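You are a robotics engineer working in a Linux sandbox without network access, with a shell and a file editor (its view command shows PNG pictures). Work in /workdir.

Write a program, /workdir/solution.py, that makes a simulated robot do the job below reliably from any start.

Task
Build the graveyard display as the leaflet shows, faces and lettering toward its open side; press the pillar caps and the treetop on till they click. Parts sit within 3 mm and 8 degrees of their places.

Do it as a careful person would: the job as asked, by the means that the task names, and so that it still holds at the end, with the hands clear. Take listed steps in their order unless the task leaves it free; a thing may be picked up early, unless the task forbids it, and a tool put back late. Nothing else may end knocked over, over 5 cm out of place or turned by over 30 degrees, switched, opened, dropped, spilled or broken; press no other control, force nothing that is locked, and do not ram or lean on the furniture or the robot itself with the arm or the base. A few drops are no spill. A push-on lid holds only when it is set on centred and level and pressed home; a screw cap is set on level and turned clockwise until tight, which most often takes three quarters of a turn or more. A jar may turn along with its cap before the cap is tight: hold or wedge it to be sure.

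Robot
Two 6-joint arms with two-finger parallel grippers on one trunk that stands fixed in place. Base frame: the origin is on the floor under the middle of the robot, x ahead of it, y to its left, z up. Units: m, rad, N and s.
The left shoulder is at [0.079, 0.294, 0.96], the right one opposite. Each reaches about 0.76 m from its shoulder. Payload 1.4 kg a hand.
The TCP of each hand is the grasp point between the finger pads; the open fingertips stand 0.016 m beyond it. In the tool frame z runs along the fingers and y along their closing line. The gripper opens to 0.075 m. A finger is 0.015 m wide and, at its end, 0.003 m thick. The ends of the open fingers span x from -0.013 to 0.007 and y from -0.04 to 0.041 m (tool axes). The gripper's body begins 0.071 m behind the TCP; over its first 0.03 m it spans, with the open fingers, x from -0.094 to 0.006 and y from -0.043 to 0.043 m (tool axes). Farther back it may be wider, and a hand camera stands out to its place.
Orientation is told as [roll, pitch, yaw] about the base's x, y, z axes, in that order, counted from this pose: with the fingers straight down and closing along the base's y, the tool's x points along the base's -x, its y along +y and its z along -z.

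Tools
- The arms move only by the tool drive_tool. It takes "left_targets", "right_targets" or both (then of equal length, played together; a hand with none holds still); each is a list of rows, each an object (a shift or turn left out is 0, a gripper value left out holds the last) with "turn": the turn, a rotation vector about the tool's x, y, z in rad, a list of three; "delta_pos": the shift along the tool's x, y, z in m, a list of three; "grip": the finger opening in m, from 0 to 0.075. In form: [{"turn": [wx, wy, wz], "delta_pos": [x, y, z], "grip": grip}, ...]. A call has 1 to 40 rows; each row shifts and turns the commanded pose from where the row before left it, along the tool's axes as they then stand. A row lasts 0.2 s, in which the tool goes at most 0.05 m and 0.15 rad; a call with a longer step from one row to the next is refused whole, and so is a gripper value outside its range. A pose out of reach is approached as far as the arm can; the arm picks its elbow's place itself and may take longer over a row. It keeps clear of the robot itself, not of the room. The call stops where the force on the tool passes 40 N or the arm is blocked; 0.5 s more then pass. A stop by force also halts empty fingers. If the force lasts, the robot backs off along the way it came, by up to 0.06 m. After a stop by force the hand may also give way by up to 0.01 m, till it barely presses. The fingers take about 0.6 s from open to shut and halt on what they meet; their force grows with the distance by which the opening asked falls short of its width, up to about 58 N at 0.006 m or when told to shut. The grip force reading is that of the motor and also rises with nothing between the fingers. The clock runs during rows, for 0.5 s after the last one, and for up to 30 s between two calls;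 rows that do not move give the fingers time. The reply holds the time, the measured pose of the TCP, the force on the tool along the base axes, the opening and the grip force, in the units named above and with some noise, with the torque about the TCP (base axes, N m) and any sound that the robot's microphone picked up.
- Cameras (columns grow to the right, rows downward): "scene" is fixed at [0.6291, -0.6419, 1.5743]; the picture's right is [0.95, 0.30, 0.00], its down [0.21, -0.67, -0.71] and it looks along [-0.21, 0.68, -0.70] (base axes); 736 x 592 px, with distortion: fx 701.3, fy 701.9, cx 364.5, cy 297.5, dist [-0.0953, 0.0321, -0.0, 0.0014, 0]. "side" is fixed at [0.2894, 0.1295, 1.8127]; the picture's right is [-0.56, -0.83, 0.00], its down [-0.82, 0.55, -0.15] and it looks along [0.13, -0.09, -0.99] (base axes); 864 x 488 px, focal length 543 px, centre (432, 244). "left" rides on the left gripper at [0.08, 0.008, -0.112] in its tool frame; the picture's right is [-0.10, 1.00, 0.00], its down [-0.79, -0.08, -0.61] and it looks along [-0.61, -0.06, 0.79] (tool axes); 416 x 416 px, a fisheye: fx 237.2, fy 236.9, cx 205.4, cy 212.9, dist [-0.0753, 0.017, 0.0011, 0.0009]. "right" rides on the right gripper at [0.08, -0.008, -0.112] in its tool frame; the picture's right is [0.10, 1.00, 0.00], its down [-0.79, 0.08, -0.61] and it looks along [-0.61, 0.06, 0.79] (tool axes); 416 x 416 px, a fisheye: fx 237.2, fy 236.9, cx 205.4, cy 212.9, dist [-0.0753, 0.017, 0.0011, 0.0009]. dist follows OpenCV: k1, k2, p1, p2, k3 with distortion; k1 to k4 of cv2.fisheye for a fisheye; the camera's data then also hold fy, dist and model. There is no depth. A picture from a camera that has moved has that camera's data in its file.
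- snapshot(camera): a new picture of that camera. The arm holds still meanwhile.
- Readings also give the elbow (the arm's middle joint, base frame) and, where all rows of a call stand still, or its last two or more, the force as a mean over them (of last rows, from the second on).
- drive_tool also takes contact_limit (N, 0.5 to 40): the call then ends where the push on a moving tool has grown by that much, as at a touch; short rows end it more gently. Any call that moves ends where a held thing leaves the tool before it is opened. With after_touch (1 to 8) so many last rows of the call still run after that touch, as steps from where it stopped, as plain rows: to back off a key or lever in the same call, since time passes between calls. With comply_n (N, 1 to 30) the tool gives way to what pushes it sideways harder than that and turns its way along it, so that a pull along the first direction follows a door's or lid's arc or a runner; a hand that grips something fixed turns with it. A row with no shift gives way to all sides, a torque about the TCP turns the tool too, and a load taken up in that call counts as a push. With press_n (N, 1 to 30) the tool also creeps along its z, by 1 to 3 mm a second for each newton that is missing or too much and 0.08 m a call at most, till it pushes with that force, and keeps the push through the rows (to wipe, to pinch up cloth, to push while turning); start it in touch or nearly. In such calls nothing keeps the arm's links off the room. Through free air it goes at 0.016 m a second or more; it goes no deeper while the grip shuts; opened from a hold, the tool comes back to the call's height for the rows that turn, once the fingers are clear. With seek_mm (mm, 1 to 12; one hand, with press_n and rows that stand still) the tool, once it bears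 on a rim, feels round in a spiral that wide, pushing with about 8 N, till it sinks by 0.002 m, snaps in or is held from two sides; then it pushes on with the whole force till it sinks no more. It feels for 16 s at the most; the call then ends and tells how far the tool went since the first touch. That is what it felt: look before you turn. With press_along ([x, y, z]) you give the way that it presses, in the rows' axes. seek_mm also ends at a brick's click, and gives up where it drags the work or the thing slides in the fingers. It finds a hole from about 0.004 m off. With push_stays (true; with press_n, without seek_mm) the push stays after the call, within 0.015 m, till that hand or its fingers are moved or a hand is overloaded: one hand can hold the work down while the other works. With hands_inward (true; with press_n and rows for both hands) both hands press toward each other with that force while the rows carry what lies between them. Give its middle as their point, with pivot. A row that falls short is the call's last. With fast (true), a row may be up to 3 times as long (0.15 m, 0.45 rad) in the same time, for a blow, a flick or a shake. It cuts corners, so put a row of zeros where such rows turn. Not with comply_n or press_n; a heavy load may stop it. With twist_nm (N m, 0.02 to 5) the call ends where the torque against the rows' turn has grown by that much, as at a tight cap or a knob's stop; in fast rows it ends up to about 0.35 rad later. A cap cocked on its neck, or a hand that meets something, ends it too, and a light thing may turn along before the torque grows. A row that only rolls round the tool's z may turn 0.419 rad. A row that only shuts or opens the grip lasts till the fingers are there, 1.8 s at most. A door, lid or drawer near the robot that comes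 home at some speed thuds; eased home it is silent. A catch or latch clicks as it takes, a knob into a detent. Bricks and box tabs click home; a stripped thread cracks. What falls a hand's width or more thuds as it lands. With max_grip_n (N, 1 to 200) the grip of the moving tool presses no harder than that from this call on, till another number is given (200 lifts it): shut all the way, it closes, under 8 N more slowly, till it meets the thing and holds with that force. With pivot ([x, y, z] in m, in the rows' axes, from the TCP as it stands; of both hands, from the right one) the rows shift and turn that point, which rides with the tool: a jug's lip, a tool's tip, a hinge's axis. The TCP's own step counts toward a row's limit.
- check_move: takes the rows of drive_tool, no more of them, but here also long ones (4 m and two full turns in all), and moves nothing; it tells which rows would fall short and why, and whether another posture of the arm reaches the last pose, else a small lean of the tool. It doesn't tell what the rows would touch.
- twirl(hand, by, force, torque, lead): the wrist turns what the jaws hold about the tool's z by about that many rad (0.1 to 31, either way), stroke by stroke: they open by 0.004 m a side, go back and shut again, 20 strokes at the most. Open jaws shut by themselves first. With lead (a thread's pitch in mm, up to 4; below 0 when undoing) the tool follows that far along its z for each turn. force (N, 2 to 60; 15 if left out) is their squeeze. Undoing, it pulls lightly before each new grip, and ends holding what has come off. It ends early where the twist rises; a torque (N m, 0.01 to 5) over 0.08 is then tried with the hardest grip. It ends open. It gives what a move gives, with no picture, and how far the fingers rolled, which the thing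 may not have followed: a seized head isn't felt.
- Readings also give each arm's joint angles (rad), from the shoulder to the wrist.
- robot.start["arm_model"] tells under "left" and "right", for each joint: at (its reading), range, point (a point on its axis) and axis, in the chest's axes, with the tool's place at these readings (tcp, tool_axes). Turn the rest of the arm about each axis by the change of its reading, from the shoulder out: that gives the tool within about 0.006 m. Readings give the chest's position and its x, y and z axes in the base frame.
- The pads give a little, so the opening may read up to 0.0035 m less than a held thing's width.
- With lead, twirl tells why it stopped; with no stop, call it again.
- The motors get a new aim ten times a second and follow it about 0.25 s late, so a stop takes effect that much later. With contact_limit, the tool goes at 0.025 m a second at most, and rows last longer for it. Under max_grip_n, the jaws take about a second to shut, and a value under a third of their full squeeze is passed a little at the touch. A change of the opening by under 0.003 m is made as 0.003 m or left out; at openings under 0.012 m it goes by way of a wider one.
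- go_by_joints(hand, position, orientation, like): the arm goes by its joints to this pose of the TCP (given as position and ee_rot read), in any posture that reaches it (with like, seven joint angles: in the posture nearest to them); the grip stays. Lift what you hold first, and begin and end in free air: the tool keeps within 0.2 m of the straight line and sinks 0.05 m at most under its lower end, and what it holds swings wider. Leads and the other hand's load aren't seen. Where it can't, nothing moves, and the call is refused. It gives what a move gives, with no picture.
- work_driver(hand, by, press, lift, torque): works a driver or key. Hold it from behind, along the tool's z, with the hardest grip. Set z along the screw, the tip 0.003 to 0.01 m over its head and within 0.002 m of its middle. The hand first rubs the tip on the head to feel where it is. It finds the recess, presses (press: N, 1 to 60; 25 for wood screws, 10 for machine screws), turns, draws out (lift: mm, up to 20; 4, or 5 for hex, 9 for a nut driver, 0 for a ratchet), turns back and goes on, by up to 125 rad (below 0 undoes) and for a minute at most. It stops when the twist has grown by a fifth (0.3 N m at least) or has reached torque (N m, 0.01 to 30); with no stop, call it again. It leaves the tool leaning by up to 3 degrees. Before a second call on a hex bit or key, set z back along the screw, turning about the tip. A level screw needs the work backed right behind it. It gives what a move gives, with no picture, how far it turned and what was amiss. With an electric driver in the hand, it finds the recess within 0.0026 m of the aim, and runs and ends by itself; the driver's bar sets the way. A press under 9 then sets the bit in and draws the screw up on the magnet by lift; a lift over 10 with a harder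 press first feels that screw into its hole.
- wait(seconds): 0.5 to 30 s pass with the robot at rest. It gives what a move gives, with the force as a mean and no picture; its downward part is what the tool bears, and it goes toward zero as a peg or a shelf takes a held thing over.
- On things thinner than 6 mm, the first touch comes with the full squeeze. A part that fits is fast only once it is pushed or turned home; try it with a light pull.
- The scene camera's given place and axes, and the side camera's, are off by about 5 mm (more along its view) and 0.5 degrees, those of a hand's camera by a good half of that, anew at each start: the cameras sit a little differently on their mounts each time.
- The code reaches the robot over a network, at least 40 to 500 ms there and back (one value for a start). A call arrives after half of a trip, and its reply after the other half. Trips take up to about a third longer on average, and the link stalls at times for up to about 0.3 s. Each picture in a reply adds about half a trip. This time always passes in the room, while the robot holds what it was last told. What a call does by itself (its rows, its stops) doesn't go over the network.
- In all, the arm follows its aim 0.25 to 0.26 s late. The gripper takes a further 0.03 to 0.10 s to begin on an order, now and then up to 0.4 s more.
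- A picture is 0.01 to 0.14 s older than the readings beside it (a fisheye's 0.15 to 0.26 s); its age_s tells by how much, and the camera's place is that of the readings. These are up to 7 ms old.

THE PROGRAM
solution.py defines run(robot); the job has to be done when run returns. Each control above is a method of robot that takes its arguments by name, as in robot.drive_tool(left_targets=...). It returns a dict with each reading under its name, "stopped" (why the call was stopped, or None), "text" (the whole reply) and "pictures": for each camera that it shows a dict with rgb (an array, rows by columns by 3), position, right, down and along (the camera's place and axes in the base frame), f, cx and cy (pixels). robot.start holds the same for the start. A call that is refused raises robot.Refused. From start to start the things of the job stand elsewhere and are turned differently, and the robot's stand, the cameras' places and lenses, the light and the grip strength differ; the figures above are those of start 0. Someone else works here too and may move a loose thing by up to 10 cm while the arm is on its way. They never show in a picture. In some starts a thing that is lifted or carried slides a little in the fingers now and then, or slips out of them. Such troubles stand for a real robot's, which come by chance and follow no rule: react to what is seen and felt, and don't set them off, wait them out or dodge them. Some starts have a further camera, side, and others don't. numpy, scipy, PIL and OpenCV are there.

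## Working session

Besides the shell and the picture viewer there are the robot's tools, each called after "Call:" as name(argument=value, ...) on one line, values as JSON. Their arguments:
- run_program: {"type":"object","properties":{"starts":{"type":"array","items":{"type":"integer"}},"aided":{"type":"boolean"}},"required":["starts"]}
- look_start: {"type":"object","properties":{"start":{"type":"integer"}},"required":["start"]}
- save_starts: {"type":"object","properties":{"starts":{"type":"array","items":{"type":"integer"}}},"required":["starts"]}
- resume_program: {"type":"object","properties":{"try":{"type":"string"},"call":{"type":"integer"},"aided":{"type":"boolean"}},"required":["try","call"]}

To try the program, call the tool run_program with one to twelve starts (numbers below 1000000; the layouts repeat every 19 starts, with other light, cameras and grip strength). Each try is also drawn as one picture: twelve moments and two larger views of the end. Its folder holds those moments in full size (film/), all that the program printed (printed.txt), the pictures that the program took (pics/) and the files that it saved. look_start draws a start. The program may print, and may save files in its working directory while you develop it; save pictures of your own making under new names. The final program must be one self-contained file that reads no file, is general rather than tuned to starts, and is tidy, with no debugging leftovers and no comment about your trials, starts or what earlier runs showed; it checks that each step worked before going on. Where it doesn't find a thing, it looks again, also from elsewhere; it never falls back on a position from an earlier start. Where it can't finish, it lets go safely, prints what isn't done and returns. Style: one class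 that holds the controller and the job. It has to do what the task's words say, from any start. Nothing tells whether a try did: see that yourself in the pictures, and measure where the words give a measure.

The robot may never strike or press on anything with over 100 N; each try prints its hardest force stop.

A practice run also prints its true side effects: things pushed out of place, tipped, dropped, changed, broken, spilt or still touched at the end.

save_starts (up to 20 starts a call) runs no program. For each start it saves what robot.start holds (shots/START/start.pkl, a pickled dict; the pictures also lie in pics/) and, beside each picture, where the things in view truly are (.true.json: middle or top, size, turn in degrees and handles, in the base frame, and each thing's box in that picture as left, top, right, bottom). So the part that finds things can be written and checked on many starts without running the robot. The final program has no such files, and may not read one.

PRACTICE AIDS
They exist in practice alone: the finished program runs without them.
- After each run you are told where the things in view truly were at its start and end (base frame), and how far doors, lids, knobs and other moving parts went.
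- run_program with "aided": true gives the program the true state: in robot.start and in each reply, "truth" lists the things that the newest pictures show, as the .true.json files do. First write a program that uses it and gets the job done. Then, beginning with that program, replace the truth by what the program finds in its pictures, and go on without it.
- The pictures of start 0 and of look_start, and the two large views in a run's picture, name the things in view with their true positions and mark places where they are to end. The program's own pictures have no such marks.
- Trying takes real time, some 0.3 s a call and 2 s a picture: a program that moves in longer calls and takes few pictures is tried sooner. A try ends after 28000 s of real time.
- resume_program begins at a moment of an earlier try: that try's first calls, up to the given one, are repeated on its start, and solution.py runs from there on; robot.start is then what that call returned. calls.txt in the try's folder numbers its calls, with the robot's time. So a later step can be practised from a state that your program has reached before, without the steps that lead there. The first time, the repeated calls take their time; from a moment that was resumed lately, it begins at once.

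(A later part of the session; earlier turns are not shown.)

```bash
cd /workdir; cat src/e_core.py
```

```text
# ---------------------------------------------------------------- the controller and the job

class Builder:
    """Builds the graveyard display. One filter estimates the arms' flaws and the places of all things."""

    def __init__(self, robot):
        self.robot = robot
        self.covariance = np.zeros((0, 0))
        self.frames = []
        self.seated = {}
        self.reserved = []
        self.mirages = []
        self.clicks = self.drags = 0
        self.busy = None
        self.surveyed = False
        self.audited = set()
        self.chance = np.random.default_rng(0)
        self.arms = [self.add_arm("left", 1), self.add_arm("right", -1)]
        self.things = [self.add_thing(KINDS[name]) for name in ("rack", "stand", "leaflet", "plinth")]
        self.rack, self.stand, self.leaflet, self.plinth = self.things
        self.parts = [self.add_thing(seat.kind) for seat in SEATS]
        self.things += self.parts
        self.read(robot.start)

    # ------------------------------------------------------------ estimation

    def add_state(self, covariance):
        first = len(self.covariance)
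        self.covariance = block_diag(self.covariance, covariance)
        return slice(first, len(self.covariance))

    def add_frame(self, parent, place, spreads):
        frame = Record(slot=self.add_state(np.diag(np.square(spreads))), parent=parent, place=place)
        self.frames.append(frame)
        return frame

    def add_arm(self, name, side):
        start = self.robot.start
        angles = np.array(start[name + "_joint angles"])[JOINT_READINGS]
        arm = Record(slot=self.add_state(np.diag(FLAW_SPREADS ** 2)), name=name, side=side, flaws=FLAW_MEANS.copy(),
                     angles=angles, command=angles, doubt=DRIFT * 30, way=np.zeros(6), bias=np.zeros(3), held=None,
                     lens=make_lens(start["pictures"][name]), table=None, parked=False, pinch=None)
        arm.root = self.add_frame(None, nudged(arm_root(side), np.array([0, 0, 0, 0, -0.011, 0])),
                                  [1 * MM, 1 * MM, 3 * MM, 0.007, 0.007, 0.001])
        arm.camera = self.add_frame(arm, CAMERA_MOUNTS[side], [3.5 * MM, 3.5 * MM, 4.5 * MM, 0.005, 0.005, 0.005])
        return arm

    def add_thing(self, kind):
        thing = self.add_frame(None, np.eye(4), np.zeros(6))
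        thing.kind, thing.shape, thing.lost, thing.faced, thing.fast = kind, kind.shape, True, False, False
        thing.failures, thing.setbacks, thing.searches, thing.signs = 0, 0, 0, np.zeros(len(FACE_SPINS))
        return thing

    def locate(self, frame):
        """The pose of a frame (of an arm: its tool) in the room, and how it depends on the filter's state."""
        if frame is None:
            return np.eye(4), np.zeros((6, len(self.covariance)))
        if hasattr(frame, "angles"):
            table = flaw_table(frame.side, frame.angles, frame.way)
            joints = arm_frames(frame.side, frame.angles + table @ frame.flaws)
            parent, local, own = frame.root, joints[6], arm_jacobian(frame.side, joints) @ table
        else:
            parent, local, own = frame.parent, frame.place, np.eye(6)
        base, jacobian = self.locate(parent)
        place = base @ local
        jacobian = lever(place[:3, 3] - base[:3, 3]) @ jacobian
        jacobian[:, frame.slot] = both(base[:3, :3]) @ own
        return place, jacobian

    def where(self, frame):
        return self.locate(frame)[0]

    def relate(self, origin, frame):
        """Like locate, but as seen from another frame."""
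        base, base_jacobian = self.locate(origin)
        place, jacobian = self.locate(frame)
        return (inverse(base) @ place,
                both(base[:3, :3].T) @ (jacobian - lever(place[:3, 3] - base[:3, 3]) @ base_jacobian))

    def attach(self, thing, parent):
        thing.place, jacobian = self.relate(parent, thing)
        thing.parent = parent
        self.covariance[thing.slot] = jacobian @ self.covariance
        self.covariance[:, thing.slot] = self.covariance @ jacobian.T

    def loosen(self, thing, spreads, about=None):
        """Allow that a thing has moved by so much (mm and degrees), turning about a point in its parent's frame."""
        back = lever(np.zeros(3) if about is None else thing.place[:3, 3] - about)
        spreads = np.multiply(spreads, UNITS) * (RACK_PLAY if thing.parent is self.rack else 1)
        self.covariance[thing.slot, thing.slot] += back @ np.diag(spreads ** 2) @ back.T

    def reset(self, thing, parent, place, spreads, about=None):
        thing.parent, thing.place, thing.lost = parent, place, False
        self.covariance[thing.slot] = self.covariance[:, thing.slot] = 0
        self.loosen(thing, spreads, about)

    def fuse(self, sightings):
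        """Take in sightings: each gives evidence on the pose of a frame as seen from its origin."""
        information = block_diag(*[s.information for s in sightings])
        total = np.zeros(len(self.covariance))
        for _ in range(3):
            relations = [self.relate(s.origin, s.frame) for s in sightings]
            jacobian = np.vstack([r[1] for r in relations])
            pull = np.concatenate([s.pull + s.information @ difference(s.place, r[0])
                                   for s, r in zip(sightings, relations)])
            shared = self.covariance @ jacobian.T
            gain = shared @ np.linalg.inv(np.eye(len(pull)) + information @ jacobian @ shared)
            step = gain @ (pull + information @ jacobian @ total) - total
            total += step
            for arm in self.arms:
                arm.flaws += step[arm.slot]
            for frame in self.frames:
                frame.place = nudged(frame.place, step[frame.slot])
            if np.abs(step).max() < 0.003:
                break
        self.covariance -= gain @ information @ shared.T
        self.covariance = (self.covariance + self.covariance.T) / 2

    # ------------------------------------------------------------ readings and motion

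    def read(self, reply):
        self.clicks += "snap" in reply.get("text", "")
        for arm in self.arms:
            name = arm.name + "_"
            angles = np.array(reply[name + "joint angles"])[JOINT_READINGS]
            arm.position = np.array(reply[name + "position"]) - arm_root(arm.side)[:3, 3]
            frames = arm_frames(arm.side, angles)
            slope = arm_jacobian(arm.side, frames)[:3]
            angles = angles + slope.T @ np.linalg.solve(slope @ slope.T + 0.01 * np.eye(3),
                                                        arm.position - arm.bias - frames[6, :3, 3])
            change = angles - arm.angles
            if np.abs(change).max() > 0.003 or norm(slope @ change) > 0.4 * MM:
                arm.way = np.clip(arm.way + change / JOINT_PLAY * (np.abs(change) > 0.001), -1, 1)
                arm.angles = angles
                self.wander(arm, np.exp(-norm(change) / 0.6))
            arm.gap = reply[name + "finger_gap"]
            arm.squeeze = reply[name + "grip_force"]
            arm.force = np.array(reply.get(name + "mean force") or reply[name + "ft_force"])

    def wander(self, arm, kept):
        own = slice(arm.slot.start, arm.slot.start + 6)
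        arm.flaws[:6] *= kept
        self.covariance[own] *= kept
        self.covariance[:, own] *= kept
        self.covariance[own, own] += np.diag((1 - kept * kept) * FLAW_SPREADS[:6] ** 2)

    def readings_for(self, arm, tool):
        """The joint readings at which the tool truly has this pose, coming from where it is."""
        q = solve_arm(arm.side, inverse(arm.root.place) @ tool)[0]
        way = np.clip(arm.way + (q - self.posture(arm)) / 0.002, -1, 1)
        return q - flaw_table(arm.side, q - arm.flaws[6:12], way) @ arm.flaws

    def send(self, arm, commands, grip=None, **options):
        """Drive through commanded joint angles, one row each."""
        poses = [arm_frames(arm.side, q)[6] for q in [arm.command] + list(commands)]
        steps = [inverse(a) @ b for a, b in zip(poses, poses[1:])]
        rows = [{"delta_pos": step[:3, 3].round(7).tolist(), "turn": turn_vector(step[:3, :3]).round(7).tolist()}
                for step in steps]
        if grip is not None:
            rows[0]["grip"] = float(grip)
        reply = self.robot.drive_tool(**{arm.name + "_targets": rows}, **options)
        arm.command = commands[-1]
        self.read(reply)
        return reply

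    def follow(self, arm, path, rest=0, free=True, **options):
        """Move along joint readings, one row each, leading each joint by its friction."""
        way = np.sign(arm.command - arm.angles)
        commands, before, run = [], arm.angles, np.zeros(6)
        for i, q in enumerate(path):
            ahead = path[min(i + 2, len(path) - 1)] - before
            way = np.where(np.abs(ahead) > 0.002, np.sign(ahead), way)
            run = np.where(way * (q - before) >= 0, run, 0) + q - before
            commands.append(q + way * JOINT_LAG)
            before = q
        arm.doubt = arm.doubt + DRIFT * (1 + 8 * norm(path[-1] - arm.angles))
        commands = self.paced(arm, commands) + commands[-1:] * rest
        for first in range(0, len(commands), 40):
            reply = self.send(arm, commands[first:first + 40], **options)
            self.note("reply", reply)
            if reply["stopped"] or "out of reach" in reply["text"]:
                arm.command, arm.doubt = arm.angles + arm.way * JOINT_LAG * (not reply["stopped"]), 400 * DRIFT
                if arm.held and "left the tool" in reply["text"]:
                    self.attach(arm.held, None)
                    self.lose(arm.held)
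                    arm.held = None
                    raise RuntimeError("a part slipped out of the fingers")
                return reply
        if free and len(path) + rest > 3:
            self.learn_drift(arm, arm.angles - path[-1], (np.where(np.abs(run) > 0.015, 0.3, 1.0) * JOINT_LAG + 0.001) ** 2)
        return reply

    @staticmethod
    def learn_drift(arm, error, noise):
        """From the joints' error after a free move, correct what the robot is taken to hold as its command."""
        slope = arm_jacobian(arm.side, arm_frames(arm.side, arm.angles))
        spread = arm.doubt + slope @ np.diag(noise) @ slope.T
        surprise = slope @ error @ np.linalg.solve(spread, slope @ error)
        gain = arm.doubt @ np.linalg.inv(spread) * min(1.0, 25 / (surprise + 1e-9))
        arm.command = arm.command + np.linalg.solve(slope.T @ slope + 1e-5 * np.eye(6), slope.T @ gain @ slope @ error)
        arm.doubt = arm.doubt - gain @ arm.doubt

    @staticmethod
    def paced(arm, commands):
        """The commands, with others put in where a step is too long for a row."""
        out = [arm.command]
        for q in commands:
            start = out[-1]
            for count in range(1, 99):
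                between = np.linspace(start, q, count + 1)
                poses = [arm_frames(arm.side, b)[6] for b in between]
                steps = np.array([difference(a, b) for a, b in zip(poses, poses[1:])])
                if np.linalg.norm(steps[:, :3], axis=1).max() < 0.045 and np.linalg.norm(steps[:, 3:], axis=1).max() < 0.14:
                    break
            out += list(between[1:])
        return out[1:]

    def glide(self, arm, tool, rows=4, rest=0, **options):
        """Move the tool to a pose in a straight line, easing in."""
        start = self.where(arm)
        step = difference(tool, start)
        shares = np.sin(np.linspace(0, np.pi / 2, rows + 1)[1:])
        return self.follow(arm, [self.readings_for(arm, nudged(start, k * step)) for k in shares], rest, **options)

    def land(self, arm, tool, point, lift, rest=1):
        """Come down on a pose from a little off it, turning about a point on the way.

        Every joint then moves enough for its friction to act alike each time."""
        goal = solve_arm(arm.side, inverse(arm.root.place) @ tool)[0]
        axes = joint_axes(arm.side, arm.root.place @ arm_frames(arm.side, goal))[3:]
        starts = np.array([shifted(turned_about(tool, point, 1.8 * DEG * np.dot(signs, axes)), lift)
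                           for signs in product((-1, 1), repeat=3)])
        postures, strain = self.strain(arm, starts)
        moving = np.minimum(np.abs(postures - goal) / JOINT_LAG, 3).min(1)
        if self.where(arm)[2, 3] < tool[2, 3]:
            self.glide(arm, shifted(self.where(arm), 0.7 * lift), 2, free=False)
        self.glide(arm, starts[np.argmax(moving - 0.2 * np.minimum(strain, 50))], 3, free=False)
        self.glide(arm, tool, 8, rest, free=False)

    def press(self, arm, angles, force, point):
        """Command what makes the joints' springs push with this force at a point of the tool."""
        frames = arm.root.place @ arm_frames(arm.side, self.posture(arm))
        torques = (lever(point - frames[6, :3, 3]) @ arm_jacobian(arm.side, frames))[:3].T @ force
        goal = angles + torques / JOINT_STIFFNESS
        reply = self.send(arm, self.paced(arm, np.linspace(arm.command, goal, 4)[1:]) + [goal] * 2)
        if reply["stopped"]:
            arm.command, arm.doubt = arm.angles, 400 * DRIFT
        return reply

    def set_grip(self, arm, gap, **options):
        return self.send(arm, [arm.command], grip=gap, **options)

    # ------------------------------------------------------------ seeing

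    def snapshot(self, arm):
        picture = self.robot.snapshot(camera=arm.name)["pictures"][arm.name]
        tool = inverse(arm_root(arm.side)) @ given_pose(picture) @ inverse(CAMERA_MOUNTS[arm.side])
        arm.angles, arm.bias = solve_arm(arm.side, tool)[0], arm.position - tool[:3, 3]
        view = self.blank_view(arm, self.where(arm.camera), arm.gap + 1.2 * MM * bool(arm.held))
        view.image = picture["rgb"].astype(np.float32)
        if arm.table is None:
            arm.table = table_tone(view.image, view.usable)
        view.table, view.traits = arm.table, traits_of(view.image, arm.table)
        view.bare = likeness(view.traits, 0).astype(np.float32)
        return view

    @staticmethod
    def blank_view(arm, camera, gap):
        lens, tool = arm.lens, inverse(arm.camera.place)
        palm = draw(lens, [Record(shape=PALM, place=tool)], (0, 0, lens.width, lens.height), False)[1][0]
        return Record(arm=arm, lens=lens, pose=camera, hand=Record(shape=hand_shape(arm.side, gap), place=tool, prior=None),
                      usable=lens.usable & (cv2.dilate((palm > 0).astype(np.uint8), np.ones((15, 15))) == 0))

    def scene(self, view, without=()):
        """The hand and all known bodies, in the camera's frame."""
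        bodies = [(thing.shape, self.where(thing)) for thing in self.things if not thing.lost and thing not in without]
        bodies += [(BEAM, np.eye(4))] + ([(OPEN_TABLE, np.eye(4))] if self.rack.lost else [(BENCH, self.where(self.rack))])
        return [view.hand] + [Record(shape=shape, place=inverse(view.pose) @ place) for shape, place in bodies]

    def study_hand(self, view):
        """Find how the camera sits on the hand from the fingers in its picture."""
        arm, place = view.arm, view.hand.place
        hand = Record(shape=view.hand.shape, place=place, prior=(place, np.diag(np.array([0.004] * 3 + [0.005] * 3) ** -2)),
                      roughness=lambda _: np.diag(np.array([0.5 * MM] * 3 + [0.003] * 3) ** 2))
        match(view, [hand], (40, 150, 390, 370), [5, 5, 4, 3, 2, 2, 1, 1, 0, 0, 0])
        self.fuse([sighting(arm.camera, arm, **vars(hand.evidence))])
        view.hand.place = inverse(arm.camera.place)

    def fit(self, view, thing):
        """Fit one thing's model to a view, starting from what the filter expects."""
        arm, lens = view.arm, view.lens
        expected, jacobian = self.relate(arm.camera, thing)
        spread = jacobian @ self.covariance @ jacobian.T + np.diag(np.array([0.3 * MM] * 3 + [0.003] * 3) ** 2)
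        values, vectors = np.linalg.eigh(spread)
        steps, place = (vectors * np.sqrt(values)).T, expected
        doubt = max(np.abs(to_pixels(lens, apply(nudged(place, step), thing.shape.frame))
                           - to_pixels(lens, apply(place, thing.shape.frame))).mean() for step in steps)
        if doubt > 3.5:
            steps = steps @ (both(view.pose[:3, :3]) @ lever(place[:3, :3] @ thing.shape.middle)).T
            place = inverse(view.pose) @ climb([view], thing.kind.dots, (view.pose @ place)[None], steps, self.chance, 90)[0]
            doubt = 2 + 0.05 * doubt
        box = pixel_box(lens, apply(place, thing.shape.frame), 8 + 4 * doubt)
        if box is None:
            return None
        own, scenery = list(thing.shape.solids), []
        for other in self.things:
            if other.parent is thing and not other.lost:
                own += moved(other.shape.solids, other.place)
            elif other is not thing and not other.lost:
                seen = inverse(view.pose) @ self.where(other)
                if pixel_box(lens, apply(seen, other.shape.frame), 0, box):
                    scenery += moved(other.shape.solids, seen)
        body = Record(shape=model(moved(own, np.eye(4))), place=place, prior=(expected, np.linalg.inv(2 * spread)),
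                      roughness=lambda place: model_spread(thing, place))
        bodies = [body, view.hand] + ([Record(shape=model(scenery), place=np.eye(4), prior=None)] if scenery else [])
        copy = match(view, bodies, box, [level for level in (6, 4, 4, 3, 2, 2, 1.5) if level < 2.5 * doubt] + [1, 0.5, 0, 0])
        mine = (copy.spread.get(1, 0) > 0.3) & view.usable[box[1]:box[3], box[0]:box[2]]
        if mine.sum() < 30:
            return None
        found = sighting(arm.camera, thing, **vars(body.evidence))
        gain, covered, _ = support([view], thing.kind.dots, (view.pose @ body.place)[None])[:, 0]
        step = difference(body.place, expected)
        found.copy, found.backing = copy, 1.0 if thing is arm.held else gain / (covered + 1)
        found.misfit = float(np.mean(np.log1p(copy.misfit[mine] / 6)))
        found.surprise = float(np.sqrt(step @ np.linalg.solve(spread, step)))
        return found

    def track(self, view, thing, slack, about=None):
        """Update a thing's pose from a view, allowing for a move by the slack if need be. Tells whether it is there."""
        view.pose = self.where(view.arm.camera)
        expect(view, self.scene(view, self.parts + [thing]))
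        found = self.fit(view, thing)
        if found and (found.misfit > 0.8 or found.surprise > 4.5 or found.backing < -0.1):
            self.loosen(thing, slack, about)
            found = self.fit(view, thing)
        self.note("track", view, thing, found)
        if found and found.misfit < 0.9 and found.backing > -0.1:
            self.fuse([found])
            view.pose = self.where(view.arm.camera)
            return True
        return False

    def in_sight(self, view, thing):
        """How many pixels of a thing the view should show, as last expected."""
        return 0 if thing.lost else support([view], thing.kind.dots, self.where(thing)[None])[1, 0]

    def notice_gaps(self, view):
        """Count parts as lost if the view shows the bare ground in their places."""
        expect(view, self.scene(view, self.parts))
        for thing in self.parts:
            if not thing.lost and not thing.fast and thing.parent not in self.arms:
                gain, covered, _ = support([view], thing.kind.dots, self.where(thing)[None])[:, 0]
                if gain < -0.62 * covered - 15:
                    self.note("gap", thing, gain, covered)
                    self.lose(thing)

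    def lose(self, thing):
        thing.lost, thing.faced, thing.fast, thing.searches, thing.signs = True, False, False, 0, np.zeros(len(FACE_SPINS))
        self.unseat(thing)

    def unseat(self, thing):
        self.seated = {name: other for name, other in self.seated.items() if other is not thing}

    def note(self, *what):
        pass
```

```bash
cd /workdir; cat src/g_plan.py
```

```text
    # ------------------------------------------------------------ planning

    def obstacles(self, without=()):
        """All that an arm must keep clear of, but for the table's top and the other arm.

        The more often the task in hand has failed, the closer the hand may come; it may even brush the kit's own parts."""
        leeway = min(self.busy.failures if self.busy else 0, 5) * 0.5 * MM
        out, margin = [make_obstacle(BEAM, np.eye(4), 0.02 - 5 * leeway)], max(5 * MM - 6 * leeway, 0)
        if not self.rack.lost:
            out.append(make_obstacle(FURNITURE, self.where(self.rack), margin))
        return out + [make_obstacle(thing.kind.bulk, self.where(thing), margin if thing is self.leaflet else -leeway)
                      for thing in self.things if thing not in without and not thing.lost]

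    def other(self, arm):
        return self.arms[arm is self.arms[0]]

    def arm_obstacle(self, arm, posture, gap, margin):
        middles, radii = self.arm_balls(arm, posture[None], gap, False)
        corners = middles[:, 0].T[:, None] + radii[:, None, None] * np.vstack([np.eye(3), -np.eye(3)])
        return make_obstacle(model([solid(corners.reshape(-1, 3) / MM, "hand")]), np.eye(4), margin)

    @staticmethod
    def posture(arm):
        return arm.angles + flaw_table(arm.side, arm.angles, arm.way) @ arm.flaws

    @staticmethod
    def arm_balls(arm, postures, gap, fine, load=None):
        frames = arm.root.place @ arm_frames(arm.side, postures)
        groups = LINK_BALLS + [(6, hand_balls([arm.side], gap, fine))]
        if load is not None:
            groups.append((6, np.c_[load, np.zeros(len(load))]))
        return (np.concatenate([carried(frames[:, link], balls) for link, balls in groups], 2),
                np.concatenate([balls[:, 3] for _, balls in groups]).astype(np.float32))

    def room_for(self, arm, postures, gap, obstacles, fine=True, load=None, horizon=0.012):
        """The room that the arm has in each posture. The fingertips may come closer to the table than to things."""
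        middles, radii = self.arm_balls(arm, postures, gap, fine, load)
        heights = middles[2] - radii - TABLE
        over_table = np.where((radii > 0) | (not fine), heights, np.minimum(3 * heights + MM, heights + 6 * MM)).min(1)
        from_root = (np.hypot(*(middles[:2, :, 13:] - arm.root.place[:2, 3, None, None])) - radii[13:] - 0.085).min(1)
        return np.min([over_table, from_root, clearance(middles, radii, obstacles, horizon)], 0)

    @staticmethod
    def strain(arm, tools):
        """Postures for tool poses, and a cost that grows without bound toward the ends of the arm's range."""
        postures, spare = solve_arm(arm.side, inverse(arm.root.place) @ tools)
        margin = np.minimum(postures - JOINT_LOW - np.maximum(arm.flaws[6:12], 0),
                            JOINT_HIGH - postures + np.minimum(arm.flaws[6:12], 0)).min(-1)
        with np.errstate(divide="ignore"):
            slack = np.maximum(spare - 0.3 * MM, 0)
            return postures, 0.05 / np.maximum(margin - 0.03, 0) + 0.08 / np.sqrt(slack) + (7 * MM / (slack + MM)) ** 2

    def grasps_for(self, thing):
        grasps, arm = grasp_table(thing.kind), thing.parent
        return with_hold(grasps, inverse(thing.place), arm.gap + MM, arm.pinch) if arm in self.arms else grasps

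    def odd_grasps(self, thing):
        """Pinches made up for a thing that the usual ones do not get to, from random attitudes that reach it."""
        place, chance, count, families = self.where(thing), self.chance, 4000, []
        middle = apply(place, thing.shape.middle)
        for arm in self.arms:
            outward = middle - arm.root.place[:3, 3]
            angles = np.c_[np.arctan2(outward[1], outward[0]) + chance.normal(size=count) * chance.choice([0.1, 0.4, 1.2], count),
                           -chance.uniform(-0.3, 1.5, count), chance.uniform(-2, 2, count) * chance.choice([0.2, 1], count)]
            tools = np.tile(pose(middle - 0.025 * outward / norm(outward)), (count, 1, 1))
            tools[:, :3, :3] = Rotation.from_euler("ZYZ", angles).as_matrix() @ DOWNWARD
            own = [family for tool in tools[np.isfinite(self.strain(arm, tools)[1])][:700]
                   for family in askew_families(thing.kind, place[:3, :3].T @ tool[:3, :3])]
            if own:
                strain = self.strain(arm, place @ np.array([family[0][1] for family in own]))[1]
                families += [own[k] for k in chance.permutation(np.flatnonzero(np.isfinite(strain)))[:600]]
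        return make_grasps(thing.kind, families) if families else None

    def make_station(self, grasps, place, care=1.0, extra=0.0, source=False, seat=None):
        """A pose at which a thing is taken up or put down, with hopeful costs of all grasps of both arms there."""
        tools = place @ grasps.tools
        slant = np.abs((place @ grasps.held)[..., 2, 1])
        hopeful = (slant < (0.3 if seat and not source else 0.65)) & (tools[..., 2, 2] < -0.15) & (source | ~grasps.leaning)
        tools = tools[hopeful]
        lowest = np.min([tools[:, 2] @ point - radius for point, radius in (
            ((0.0885, 0, -0.123, 1), 0.02), ((-0.097, 0, -0.065, 1), 0.008), ((0, 0, 0.015, 1), 0))], 0)
        shared = ((grasps.costs + extra + 12 * slant)[hopeful] + care * 2.5 * (1 + tools[:, 2, 2])
                  + np.where(lowest < TABLE, np.inf, 0))
        if seat and seat.kind.name == "cap" and not source:
            overhang = np.linalg.norm(tools[:, :2] @ (-0.044, 0, -0.24, 1) - place[:2, 3], axis=1)
            shared += np.where(overhang < 0.08, (overhang / 0.06) ** 4, np.inf)
        costs = np.full((2,) + hopeful.shape, np.inf, np.float32)
        for row, arm in zip(costs, self.arms):
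            row[hopeful] = shared + care * self.strain(arm, tools)[1]
        return Record(place=place, costs=costs, checked=np.isinf(costs), best=costs.min(2), settles=None, seat=seat,
                      rise=max(STAND_OFF, seat.depth + HOVER) if seat else STAND_OFF)

    def source_station(self, thing, grasps):
        """The station at which a thing is now. After failures chance has a say in the grasp."""
        seat = next((seat for seat in SEATS if seat.kind is thing.kind and self.occupant(seat) is thing), None)
        whims = self.chance.exponential(0.6 * thing.failures, (len(grasps.costs), 1))
        station = self.make_station(grasps, self.where(thing), 0.5, whims, True, seat)
        for index, arm in enumerate(self.arms):
            if arm.held is thing:
                station.costs[:], station.checked[:] = np.inf, True
                station.costs[index, 0, 0] = 0
                station.best = station.costs.min(2)
        return station

    def check_station(self, station, grasps, index, beyond, obstacles):
        """Replace the most promising hopeful costs of one arm at a station by true ones."""
        arm = self.arms[index]
        promise = np.where(station.checked[index], np.inf, station.costs[index] + beyond[:, None]).ravel()
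        chosen = np.argsort(promise)[:40]
        families, variants = np.unravel_index(chosen[np.isfinite(promise[chosen])], grasps.costs.shape)
        for opening in np.unique(grasps.openings[families, variants]):
            at = tuple(k[grasps.openings[families, variants] == opening] for k in (families, variants))
            ways = approaches(station.place @ grasps.tools[at], station.rise)
            postures, strain = self.strain(arm, ways)
            room = self.room_for(arm, postures.reshape(-1, 6), opening, obstacles).reshape(len(ways), -1).min(0)
            with np.errstate(divide="ignore"):
                station.costs[index][at] += 3 * MM / np.maximum(room - 0.7 * MM, 0) - 0.26 + 0.2 * (strain.max(0) - strain[0])
            station.checked[index][at] = True
        station.best = station.costs.min(2)

    def free_spots(self, thing, obstacles):
        """Roomy spots on the table: one near each arm and one between them."""
        grid = np.stack(np.meshgrid(np.arange(-0.08, 0.48, 0.01), np.arange(-0.205, 0.05, 0.01), [0.008]), -1)
        points = apply(self.where(self.rack), grid.reshape(-1, 3))
        room = clearance(points.T[..., None], np.zeros(1), obstacles + self.reserved, 0.07) - thing.shape.radius
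        spots = []
        for wish in ((0.42, 0.2), (0.42, -0.2), (0.38, 0.0)):
            score = np.where(room > 0.008, room - 0.2 * np.linalg.norm(points[:, :2] - wish, axis=1), -np.inf)
            for spot in spots:
                score[np.linalg.norm(points[:, :2] - spot, axis=1) < 0.05] = -np.inf
            if np.isfinite(score.max()):
                spots.append(points[score.argmax(), :2])
        return spots

    def stopovers(self, thing, grasps, obstacles):
        """Stations where the thing can be set down and taken anew: on the table or, for a fence, in the rack."""
        kind, stations = thing.kind, []
        if kind.name == "fence":
            return [self.make_station(grasps, self.seat_pose(slot), seat=slot) for slot in SLOTS
                    if slot.kind is kind and not self.occupant(slot)]
        now, held = self.where(thing)[2, :3], thing.parent in self.arms
        ups = [Z] + (kind.rests[1:] if held or now[2] < -0.5 else [now] if now[2] < 0.9 else [])
        for x, y in self.free_spots(thing, obstacles):
            for up in ups:
                for yaw in np.arange(0, 360 / kind.turns if up is Z else 360, 30) * DEG:
                    place = resting(thing.shape, rot_z(yaw) @ turn(least_turn(up, Z)), x, y)
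                    stations.append(self.make_station(grasps, place, 0.5, 0.0 if up is Z else 0.5))
                if up is Z and now[2] < 0.5 and kind.rights:
                    upright = stations[-1]
                    for yaw in np.arange(0, 360, 30) * DEG:
                        for lean in np.array([X, Y][:1 if kind.turns == ROUND else 2]) * kind.rights * DEG:
                            stations.append(self.make_station(grasps, resting(thing.shape, rot_z(yaw) @ turn(lean), x, y), 0.5, 1.0))
                            stations[-1].settles = upright
        return stations

    def plan(self, things, goals=None, seat=None, ignored=()):
        """The first move of the cheapest way to bring one of the things to a goal pose or else to any free spot."""
        moves = []
        for indirect, odd, enough in ((False, False, 7), (True, False, 14), (True, True, 0)):
            for thing in things:
                grasps = self.grasps_for(thing) if not odd else thing.parent not in self.arms and self.odd_grasps(thing)
                if not grasps or not len(grasps.costs):
                    continue
                stops = self.stopovers(thing, grasps, self.obstacles([thing])) if indirect or goals is None else []
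                ends = stops if goals is None else [self.make_station(grasps, goal, seat=seat) for goal in goals]
                move = ends and self.cheapest(grasps, self.source_station(thing, grasps), stops * indirect, ends,
                                              self.obstacles([thing, *ignored]))
                if move:
                    move.thing = thing
                    moves.append(move)
            if min((move.cost for move in moves), default=np.inf) < enough + 7 * (goals is None):
                break
        return min(moves, key=lambda move: move.cost, default=None)

    def make_room(self, things, goals, seat):
        """A move that takes a loose part out of the way of the hand that is to fetch one of the things."""
        ends = np.array([self.where(things[0])] + ([self.seat_pose(seat)] if seat else []))[:, :3, 3]
        loose = [thing for thing in self.parts if not thing.lost and thing not in [*things, *self.seated.values()]]
        loose.sort(key=lambda thing: np.linalg.norm(ends - self.where(thing)[:3, 3], axis=1).min())
        for count in (1, 2, 4, 8):
            move = self.plan(things, goals, seat, loose[:count])
            if move:
                postures = self.strain(move.arm, approaches(np.array([self.where(move.thing) @ move.grasp, move.tool]), move.lift))[0]
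                blockers = [thing for thing in loose[:count] if self.room_for(move.arm, postures.reshape(-1, 6), move.opening, [
                    make_obstacle(thing.kind.bulk, self.where(thing))]).min() < 2 * MM]
                self.reserved += [self.arm_obstacle(move.arm, posture, move.opening, 0.01) for posture in postures[0]]
                return self.plan(blockers) if blockers else move
        return None

    def cheapest(self, grasps, source, stops, ends, obstacles):
        for _ in range(60):
            layers = [(ends, np.zeros(len(ends)))]
            onward = [np.min([end.best for end in ends], 0)]
            for _ in range(3 if stops else 0):
                layers.append((stops, np.array([((stop.settles or stop).best + onward[-1]).min() + 2 for stop in stops])))
                onward.append(np.min([stop.best + value for stop, value in zip(*layers[-1])], 0))
            totals = [(source.best + cost).min() for cost in onward]
            if not np.isfinite(min(totals)):
                return None
            station, moves, sure = source, [], True
            for level in range(int(np.argmin(totals)), -1, -1):
                index, family = np.unravel_index((station.best + onward[level]).argmin(), station.best.shape)
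                stations, values = layers[level]
                target = stations[np.argmin([other.best[index, family] for other in stations] + values)]
                taking, putting = (s.costs[index, family].argmin() for s in (station, target))
                move = make_move(self.arms[index], grasps, family, taking)
                move.cost, move.lift, move.seat, move.goal = min(totals), station.rise, target.seat, target.place
                move.tool = target.place @ grasps.tools[family, putting]
                moves.append(move)
                for one, variant, beyond in ((station, taking, onward[level]), (target, putting, station.best)):
                    if not one.checked[index, family, variant]:
                        sure = False
                        self.check_station(one, grasps, index, beyond[index], obstacles)
                station = target.settles or target
            if sure:
                return moves[0]
        return None

    def waypoints(self, arm, ends):
        """Random postures to pass through between two others, with the hand drawn back, up and in."""
        share, lift, fold = self.chance.random((3, 130, 1))
        nodes = ends[0] + np.clip(2 * share - 0.5, 0, 1) * (ends[1] - ends[0])
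        tools = arm_frames(arm.side, nodes[:60])[:, 6]
        inward = -tools[:, :3, 3] * [1, 1, 0] / np.linalg.norm(tools[:, :2, 3], axis=1, keepdims=True)
        back, rise, drawn = self.chance.random((3, 60, 1)) ** 2
        tools[:, :3, 3] += 0.14 * rise * Z + 0.16 * drawn * inward - 0.06 * back * tools[:, :3, 2]
        nodes += lift ** 2 * [0, -0.9, 0, 0, 0, 0] + (1.3 * fold - 0.3) * lift * [0, -0.4, 0.9, -0.6, 0, 0]
        nodes[:60] = solve_arm(arm.side, tools)[0]
        nodes[100:] += self.chance.normal(size=(30, 6)) * [0.2, 0.1, 0.1, 0.3, 0.3, 0.4]
        return np.clip(nodes, JOINT_LOW + 0.12, JOINT_HIGH - 0.12)

    def route(self, arm, goal, gap, strictness):
        """Postures that lead to the goal posture clear of everything, or None."""
        ends, other = np.array([self.posture(arm), goal]), self.other(arm)
        obstacles = self.obstacles([arm.held]) + [self.arm_obstacle(other, self.posture(other), other.gap, 0.03)]
        load = apply(arm.held.place, arm.held.kind.points) if arm.held else None
        weights = np.array([0.5, 0.5, 0.4, 0.25, 0.2, 0.08])
        at_ends = self.room_for(arm, ends, gap, obstacles, False, load, 0.03)

        def lack(postures):
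            """How much of the wanted room each posture lacks; no end of it where there is too little."""
            wanted = np.minimum(0.028, (at_ends + 0.35 * np.linalg.norm((postures[:, None] - ends) * weights, axis=-1)).min(1))
            room = self.room_for(arm, postures, gap, obstacles, False, load, 0.03)
            return np.where(room < np.minimum(strictness * wanted, wanted) - 2.5 * MM, 100, np.maximum(wanted - room, 0))

        nodes = self.waypoints(arm, ends)
        nodes = np.vstack([ends, nodes[lack(nodes) < 0.03 * (1 - strictness)]])
        lengths = np.linalg.norm((nodes[:, None] - nodes) * weights, axis=-1)
        costs, unchecked = lengths + 0.04, np.ones(lengths.shape, bool)
        for tries in range(100):
            total, before = shortest_path(costs + 0.01 * tries * unchecked, indices=1, return_predecessors=True)
            if total[0] > 100:
                return None
            path = [0]
            while path[-1] != 1:
                path.append(before[path[-1]])
            legs = [leg for leg in zip(path, path[1:]) if unchecked[leg]]
            if not legs:
                return nodes[path]
            for a, b in legs:
                postures = np.linspace(nodes[a], nodes[b], int(lengths[a, b] / 0.012) + 2)
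                costs[a, b] = costs[b, a] = costs[a, b] + 15 * lack(postures).max()
                unchecked[a, b] = unchecked[b, a] = False
        return None
```

```bash
cd /workdir; cat src/h_handle.py
```

```text
    # ------------------------------------------------------------ handling

    def travel(self, arm, tool, gap=None, rest=0):
        """Bring the tool to a pose by a clear route, setting the fingers on the way."""
        goal = solve_arm(arm.side, inverse(arm.root.place) @ tool)[0]
        for strictness in (0.75, 0.6, 0.45, 0.3):
            postures = self.route(arm, goal, arm.gap if gap is None else gap, strictness)
            if postures is not None:
                break
        else:
            raise RuntimeError("no clear route")
        path, before = [], arm.angles
        for posture in postures[1:]:
            q = posture - arm.flaws[6:12]
            q = posture - flaw_table(arm.side, q, np.sign(q - before)) @ arm.flaws
            rows = int(np.max(np.abs(q - before) / [0.05, 0.06, 0.07, 0.1, 0.1, 0.1])) + 2
            path += [before + (q - before) * (0.5 - 0.5 * np.cos(np.pi * k / rows)) for k in range(1, rows + 1)]
            before = q
        arm.parked = False
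        self.follow(arm, path, rest, **({} if gap is None else {"grip": gap}))
        if norm(self.where(arm)[:3, 3] - tool[:3, 3]) > 0.025:
            raise RuntimeError("the arm did not get through")

    def park(self, arm):
        if not arm.parked:
            self.travel(arm, pose((0.28, 0.45 * arm.side, 0.98), hand_turn(0, 15 * DEG)))
            arm.parked = True

    def retreat(self, arm):
        """Draw the hand up out of whatever stands on the table."""
        if not arm.held and self.where(arm)[2, 3] < TABLE + 0.08:
            self.glide(arm, self.where(arm) @ pose(-Z * 0.025), 3)
        rise = TABLE + 0.11 + 0.03 * bool(arm.held) - self.where(arm)[2, 3]
        tools = np.array([shifted(self.where(arm), Z * share * rise) for share in (1, 0.75, 0.5, 0.25)])
        fitting = np.isfinite(self.strain(arm, tools)[1])
        if rise > 0.005 and fitting.any():
            self.glide(arm, tools[fitting.argmax()], 5)

    def check_room(self, arm, tool, gap, without):
        """Make sure that the arm can take this pose as things are known to stand now."""
        postures, strain = self.strain(arm, tool[None])
        if not np.isfinite(strain[0]) or self.room_for(arm, postures, gap, self.obstacles(without))[0] < -1.5 * MM:
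            raise RuntimeError("there is no room for the hand")

    def widest(self, thing, move):
        """The widest useful opening with which the fingers get to a thing."""
        postures = self.strain(move.arm, self.where(thing) @ move.grasp @ np.array([pose(-Z * back) for back in (0, 0.015, 0.03)]))[0]
        obstacles = self.obstacles([thing])
        room = self.room_for(move.arm, postures, move.opening, obstacles).min()
        for extra in (10 * MM, 6 * MM, 3 * MM):
            if self.room_for(move.arm, postures, move.opening + extra, obstacles).min() > min(room - 0.2 * MM, (OPENING + extra) / 2):
                return min(move.opening + extra, WIDE)
        return move.opening

    def approach(self, arm, tool):
        """Bring the tool to a pose along its fingers, trimming its course on the way. Tells whether it got there."""
        trim = np.zeros(3)
        for allowed in (2 * MM, 2 * MM, 3.5 * MM):
            for back in (0.6, 0.3, 0):
                goal = tool @ pose(-Z * back * STAND_OFF)
                self.glide(arm, shifted(goal, -trim), 4, 1, free=False)
                error = (self.where(arm) - goal)[:3, 3]
                trim = np.clip(trim + 0.6 * error * (norm(error) < 7 * MM), -5 * MM, 5 * MM)
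                self.note("landed", difference(self.where(arm), goal), arm)
            if norm(error) < allowed:
                return True
            self.glide(arm, tool @ pose(-Z * STAND_OFF), 4)
            if norm(error) > 7 * MM:
                break
        return False

    def reach(self, thing, move):
        """Bring the fingers to a thing, after a last look at it."""
        arm, gap = move.arm, move.opening and self.widest(thing, move)
        self.park(self.other(arm))
        self.travel(arm, self.where(thing) @ move.grasp @ pose(-Z * STAND_OFF), gap, 3)
        view = self.snapshot(arm)
        if thing is self.plinth or thing.parent is self.plinth:
            self.need_plinth(view)
        if thing is not self.plinth:
            self.loosen(thing, (0.5, 0.5, 0, 0, 0, 1))
            self.find_again(view, thing, (6, 6, 2, 3, 3, 10))
        self.notice_gaps(view)
        tool = self.where(thing) @ move.grasp
        self.check_room(arm, tool, gap, [thing, None if gap else self.seated.get("trunk")])
        if not self.approach(arm, tool):
            self.shake(thing)
            raise RuntimeError(f"the fingers do not get to the {thing.kind.name}")

    def shake(self, thing):
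        """Allow that the fingers have pushed a thing aside or askew."""
        self.loosen(thing, (3, 3, 0, 0, 0, 3) if thing is self.plinth else (3, 3, 0.5, 5, 5, 6))

    def pinch(self, thing, move):
        arm = move.arm
        self.reach(thing, move)
        self.set_grip(arm, 0, max_grip_n=5 if move.leaning else 200)
        self.note("grip", arm, move)
        if not -4.5 * MM < arm.gap - move.width < (12 if move.leaning else 4) * MM:
            self.release(arm, move.opening)
            self.shake(thing)
            raise RuntimeError(f"the fingers did not get the {thing.kind.name}")

    def take(self, thing, move):
        """Pinch a thing as the move says and lift it. A slanting pinch stays light until the thing is out of its slot."""
        arm = move.arm
        self.pinch(thing, move)
        across = (self.where(thing) @ move.held)[:3, 1]
        lift = move.lift * (Z - 0.6 * move.leaning * across * (across @ self.where(arm)[:3, 2]))
        self.unseat(thing)
        self.attach(thing, arm)
        held = thing.place @ move.held
        middle = apply(held, move.spot)
        thing.place = shifted(turned_about(thing.place, middle, least_turn(held[:3, 1], Y)), -Y * middle[1])
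        settled = thing.slot.start + np.array([1, 3, 5])
        self.covariance[settled] = self.covariance[:, settled] = 0
        arm.held, arm.pinch, thing.setbacks = thing, middle * [1, 0, 1], 0
        askew = 5 if move.leaning and thing.kind.name != "fence" else 0.7
        self.loosen(thing, (1.5, 0.25, 2.5, askew, 4, askew) if move.leaning else (0.3, 0.25, 0.3, 0.7, 1, 0.7), arm.pinch)
        self.glide(arm, shifted(self.where(arm), lift), 8 if move.leaning else 5, 3)
        if move.leaning:
            self.note("leaned", arm.gap * 1e3, self.where(thing)[2, 3] * 1e3)
            self.send(arm, [arm.command] * 3, grip=0, max_grip_n=200)
        self.track_held(self.snapshot(arm))

    def release(self, arm, gap):
        """Let go and draw the hand back along its fingers."""
        if arm.held:
            self.attach(arm.held, None)
            arm.held = None
        if gap:
            self.set_grip(arm, gap)
        self.glide(arm, self.where(arm) @ pose(-Z * STAND_OFF), 4, 3)

    def track_held(self, view):
        """Find how the held thing lies in the fingers now."""
        arm, thing = view.arm, view.arm.held
        self.loosen(thing, (0.15, 0.03, 0.15, 0.1, 0.3, 0.1), arm.pinch)
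        if arm.gap < 1.2 * MM:
            self.attach(thing, None)
            self.lose(thing)
            arm.held = None
            raise RuntimeError(f"the {thing.kind.name} is not in the fingers")
        for slack in ((1, 0.1, 3, 0.5, 4, 0.5), (4, 0.5, 5, 3, 20, 3)):
            if self.track(view, thing, slack, arm.pinch):
                return
        raise RuntimeError(f"the {thing.kind.name} is not held as it should be")

    def put_down(self, thing, move):
        """Set the held thing on the table."""
        arm = move.arm
        goal = move.tool @ inverse(move.held)
        self.travel(arm, shifted(goal, Z * 0.03) @ inverse(thing.place), rest=3)
        view = self.snapshot(arm)
        self.loosen(thing, (0.15, 0.03, 0.15, 0.1, 0.3, 0.1), arm.pinch)
        self.track(view, thing, (1, 0.1, 3, 0.5, 4, 0.5), arm.pinch)
        self.glide(arm, shifted(goal, -Z * 0.5 * MM) @ inverse(thing.place), 6, 1, free=False)
        self.release(arm, move.width + OPENING)
        if lean_of(thing.place) < (thing.kind.rights + 8) * DEG:
            middle = apply(thing.place, thing.shape.middle)
            upright = turn(least_turn(thing.place[:3, 2], Z)) @ thing.place[:3, :3]
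            self.reset(thing, None, resting(thing.shape, upright, *middle[:2]), (2, 2, 0.1, 0.1, 0.1, 3))
        else:
            self.loosen(thing, (1.5, 1.5, 1, 3, 3, 4))
        self.find_again(self.snapshot(arm), thing, (6, 6, 1, 5, 5, 10))

    def seat_pose(self, seat):
        """Where a seat truly is, given how the parts that carry it stand."""
        place = self.where(getattr(self, seat.base)) @ seat.place
        tops = [apply(self.where(self.seated[name]), (0, 0, 0.06)) for name in seat.on if name in self.seated]
        if tops and len(tops) == len(seat.on):
            place[:2, 3] = np.mean(tops, 0)[:2]
        if len(tops) == 2:
            place[:3, :3] = rot_z(np.arctan2(*(tops[1] - tops[0])[1::-1]))
        return place

    def need_plinth(self, view):
        """Track the plinth in a view that must show it. If it has been moved, all plans are void."""
        before = self.where(self.plinth)
        if not self.watch_plinth(view) and self.plinth.lost or norm(self.where(self.plinth)[:3, 3] - before[:3, 3]) > 0.012:
            raise RuntimeError("the plinth is not where it was")

    def sight_seat(self, arm, seat):
        view = self.snapshot(arm)
        self.track_held(view)
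        if seat.base == "plinth":
            self.need_plinth(view)
        else:
            self.track(view, getattr(self, seat.base), np.zeros(6))
        for name in seat.on:
            self.loosen(self.seated[name], (0.1, 0.1, 0, 0.15, 0.15, 0.3))
            self.find_again(view, self.seated[name], (0.3, 0.3, 0.3, 2, 2, 2))

    def likely_gap(self, thing, seat, misses):
        """The shift from the seat that is most likely to fit, given the tool poses that did not."""
        base = getattr(self, seat.base)
        slope = both(self.where(base)[:3, :3]) @ self.relate(base, thing)[1]
        spread = (slope @ self.covariance @ slope.T)[:2, :2]
        grid = np.stack(np.meshgrid(*[np.arange(-24, 25) * 0.25 * MM] * 2), -1)
        belief = 0
        for share, wider in ((0.7, spread + np.eye(2) * (0.35 * MM) ** 2), (0.3, 6 * spread + np.eye(2) * (0.8 * MM) ** 2)):
            belief += share / np.sqrt(np.linalg.det(wider)) * np.exp(-0.5 * np.sum(grid @ np.linalg.inv(wider) * grid, -1))
        middle = self.seat_pose(seat)[:2, 3]
        for miss in misses:
            tried = (self.where(base) @ miss @ thing.place)[:2, 3] - middle
            belief *= 1 - 0.6 * np.exp(-0.5 * np.sum((grid - tried) ** 2, -1) / (0.55 * MM) ** 2)
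        return np.r_[grid.reshape(-1, 2)[blurred(belief, 2.5).argmax()], 0]

    def insert(self, thing, seat, move):
        """Lower the held thing into its seat. Where it meets the rim, lift it and try again."""
        arm, base = move.arm, getattr(self, seat.base)
        spin = pose(rotation=self.seat_pose(seat)[:3, :3].T @ (move.tool @ inverse(move.held))[:3, :3])

        def tool(height, aside=np.zeros(3)):
            return shifted(self.seat_pose(seat) @ spin, aside + Z * height) @ inverse(thing.place)

        def offset():
            return self.where(thing)[:3, 3] - self.seat_pose(seat)[:3, 3]

        def lower(height, rows, rest=1):
            self.glide(arm, shifted(aim, Z * (height - offset()[2] + (self.where(arm) - aim)[2, 3])), rows, rest, free=False)

        def sink():
            """Go down by stages for as long as the thing follows, then see that it has not just slid in the fingers."""
            while True:
                before = offset()[2]
                lower(max(before - 13 * MM, -4 * MM), 4, 2)
                if not 2 * MM < offset()[2] < before - 5 * MM:
                    break
            self.track_held(self.snapshot(arm))
            self.note("down", offset(), aside, seat, arm)
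            return ((offset()[2] < max(5 * MM, 0.35 * rim) or seat.clicks) and norm(offset()[:2]) < 5 * MM
                    and lean_of(self.where(thing)) < 12 * DEG)

        rim = seat.depth
        self.travel(arm, tool(rim + HOVER), rest=3)
        self.sight_seat(arm, seat)
        self.check_room(arm, tool(0), move.width, [thing])
        trim, gain, misses = np.zeros(3), 0.8, []
        for attempt in range(18):
            looking = attempt % 6 == 0
            height = rim + (7 if looking else 0.5) * MM
            aside = self.likely_gap(thing, seat, misses)
            aim = tool(height, aside - trim)
            self.land(arm, aim, self.seat_pose(seat)[:3, 3] + Z * height, Z * 12 * MM, 3 if looking else 1)
            error = (offset() - aside - Z * height) * [1, 1, looking]
            self.note("hover", offset(), aside, seat, arm)
            trim, gain = trim + gain * error, max(0.3, gain / (1 + gain))
            if looking:
                self.sight_seat(arm, seat)
            elif norm(error) < 1.8 * MM:
                misses.append(self.relate(base, arm)[0])
                lower(max(rim - 7 * MM, -2 * MM), 4)
                misses.append(self.relate(base, arm)[0])
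                self.note("try", offset(), aside, seat, arm)
                if seat.kind.name == "cap":
                    thing.fast = offset()[2] < rim - 1.5 * MM and self.click(arm, thing.place[:3, 3], self.where(thing)[:3, 3])
                    if thing.fast:
                        return
                elif offset()[2] < rim - 3 * MM:
                    if sink():
                        return
                    lower(rim + 3 * MM, 3)
                    self.check_room(arm, tool(0), move.width, [thing])
                elif len(misses) <= 2:
                    touching = self.relate(base, thing)[0]
                    touching[2, 3] += rim - 0.7 * MM - offset()[2]
                    self.fuse([sighting(base, thing, touching, np.diag([0, 0, (0.7 * MM) ** -2, 0, 0, 0]))])
        self.glide(arm, tool(rim + HOVER), 3)
        thing.setbacks += 1
        raise RuntimeError(f"the {thing.kind.name} does not go in")

    def click(self, arm, tip, over, hardest=34):
        """Press down ever harder with a point of the tool, keeping it over a point. Tells whether something clicked."""
        start = shifted(self.where(arm), (over - apply(self.where(arm), tip)) * [1, 1, 0])
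        point, trim, heard = apply(start, tip), np.zeros(3), self.clicks
        for force in range(6, hardest + 1, 4):
            drift = apply(self.where(arm), tip) - point
            trim -= 0.6 * drift * [1, 1, 0]
            reply = self.press(arm, self.readings_for(arm, shifted(start, trim + drift * Z)), -Z * force, point)
            self.note("press", force, (apply(self.where(arm), tip) - point) / MM, arm.force, reply["stopped"], self.clicks - heard)
            if self.clicks > heard or reply["stopped"]:
                break
        self.press(arm, arm.angles, np.zeros(3), point)
        return self.clicks > heard

    def place(self, thing, seat, move):
        """Put the held thing into a seat, let go and see how it stands."""
        arm, base = move.arm, getattr(self, seat.base)
        self.insert(thing, seat, move)
        self.release(arm, move.width + OPENING)
        loose = seat.clicks and not thing.fast
        place = inverse(self.where(base)) @ pose(self.seat_pose(seat)[:3, 3] + Z * 3 * MM * loose, rot_z(yaw_of(thing.place)))
        self.reset(thing, base, place, (0.7, 0.7, 2, 2, 2, 3) if loose else (0.3, 0.3, 0.3, 1, 1, 2))
        view = self.snapshot(arm)
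        self.watch_plinth(view)
        if thing.fast:
            self.track(view, thing, (1, 1, 1, 2, 2, 2))
        else:
            self.find_again(view, thing, (3, 3, 5, 6, 6, 6))
        self.note("placed", thing, seat, self.sits(thing, seat))
        if not self.sits(thing, seat):
            raise RuntimeError(f"the {thing.kind.name} does not sit well")

    def sits(self, thing, seat):
        """Whether a part is in its seat; one that is yet to be pressed on may still stand higher."""
        place, goal = self.where(thing), self.seat_pose(seat)
        step = (place[:3, 3] - goal[:3, 3]) / MM
        spin = 0 if thing.kind.name == "treetop" else wrap(yaw_of(place) - yaw_of(goal), 2 * np.pi / thing.kind.turns)
        if seat.clicks:
            return thing.fast or norm(step[:2]) < 3 and step[2] < 7
        return (thing.faced and norm(step[:2]) < 2.5 and abs(step[2]) < 2 and lean_of(place) < 6 * DEG
                and (thing.kind.turns == ROUND or abs(spin) < 4.5 * DEG))

    def carry(self, things, goals=None, seat=None):
        """Make the next move toward bringing one of the things to a goal pose, or out of the way."""
        self.busy = things[0]
        move = self.plan(things, goals, seat)
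        if not move and self.busy.failures and self.busy.parent not in self.arms:
            move = self.make_room(things, goals, seat)
        if not move:
            raise RuntimeError(f"no way to move the {self.busy.kind.name}")
        thing = self.busy = move.thing
        self.note("plan", thing, seat.name if seat else "aside " + thing.kind.name, move)
        if not move.arm.held:
            self.take(thing, move)
            slip = difference(inverse(thing.place), move.held)
            if norm(slip[:3]) > 6 * MM or norm(slip[3:]) > 8 * DEG:
                return
        if move.seat:
            self.place(thing, move.seat, move)
        else:
            self.put_down(thing, move)

    def press_treetop(self, seat):
        """Press the treetop on with the shut fingers in its fork, holding the trunk upright."""
        tree = self.busy = self.seated[seat.name]
        options, obstacles = [], self.obstacles([tree, self.seated["trunk"]])
        for arm in self.arms:
            tools = self.where(tree) @ FORK_PRESSES
            postures, strain = self.strain(arm, np.array([tools, tools @ pose(-Z * STAND_OFF)]))
            costs = strain.max(0) + np.where(self.room_for(arm, postures[0], 0, obstacles) > 2 * MM, 0, np.inf)
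            costs += 0.4 * (np.arange(len(tools)) > 1) + self.chance.exponential(0.3 * tree.failures, len(tools))
            options += [Record(arm=arm, grasp=grasp, opening=0, cost=cost) for grasp, cost in zip(FORK_PRESSES, costs)]
        move = min(options, key=lambda move: move.cost)
        if not np.isfinite(move.cost):
            raise RuntimeError("the treetop is out of reach")
        self.note("fork", move.arm.name, move.cost)
        self.reach(tree, move)
        home = pose((self.where(self.plinth) @ seat.place)[:3, 3], rot_z(yaw_of(self.where(tree))))
        tree.fast |= self.click(move.arm, FINGERTIPS, apply(home, FORK), 10 if tree.fast else 34)
        self.release(move.arm, 0)
        self.reset(tree, self.plinth, inverse(self.where(self.plinth)) @ home, (1.5, 1.5, 0.5 if tree.fast else 2.5, 2, 2, 3))
        view = self.snapshot(move.arm)
        self.watch_plinth(view)
        if not self.track(view, tree, (6, 6, 2, 6, 6, 8)) and not tree.fast:
            self.lose(tree)
        self.note("placed", tree, seat, tree.fast)
        if not self.done(seat):
            raise RuntimeError("the treetop is not on yet")
```

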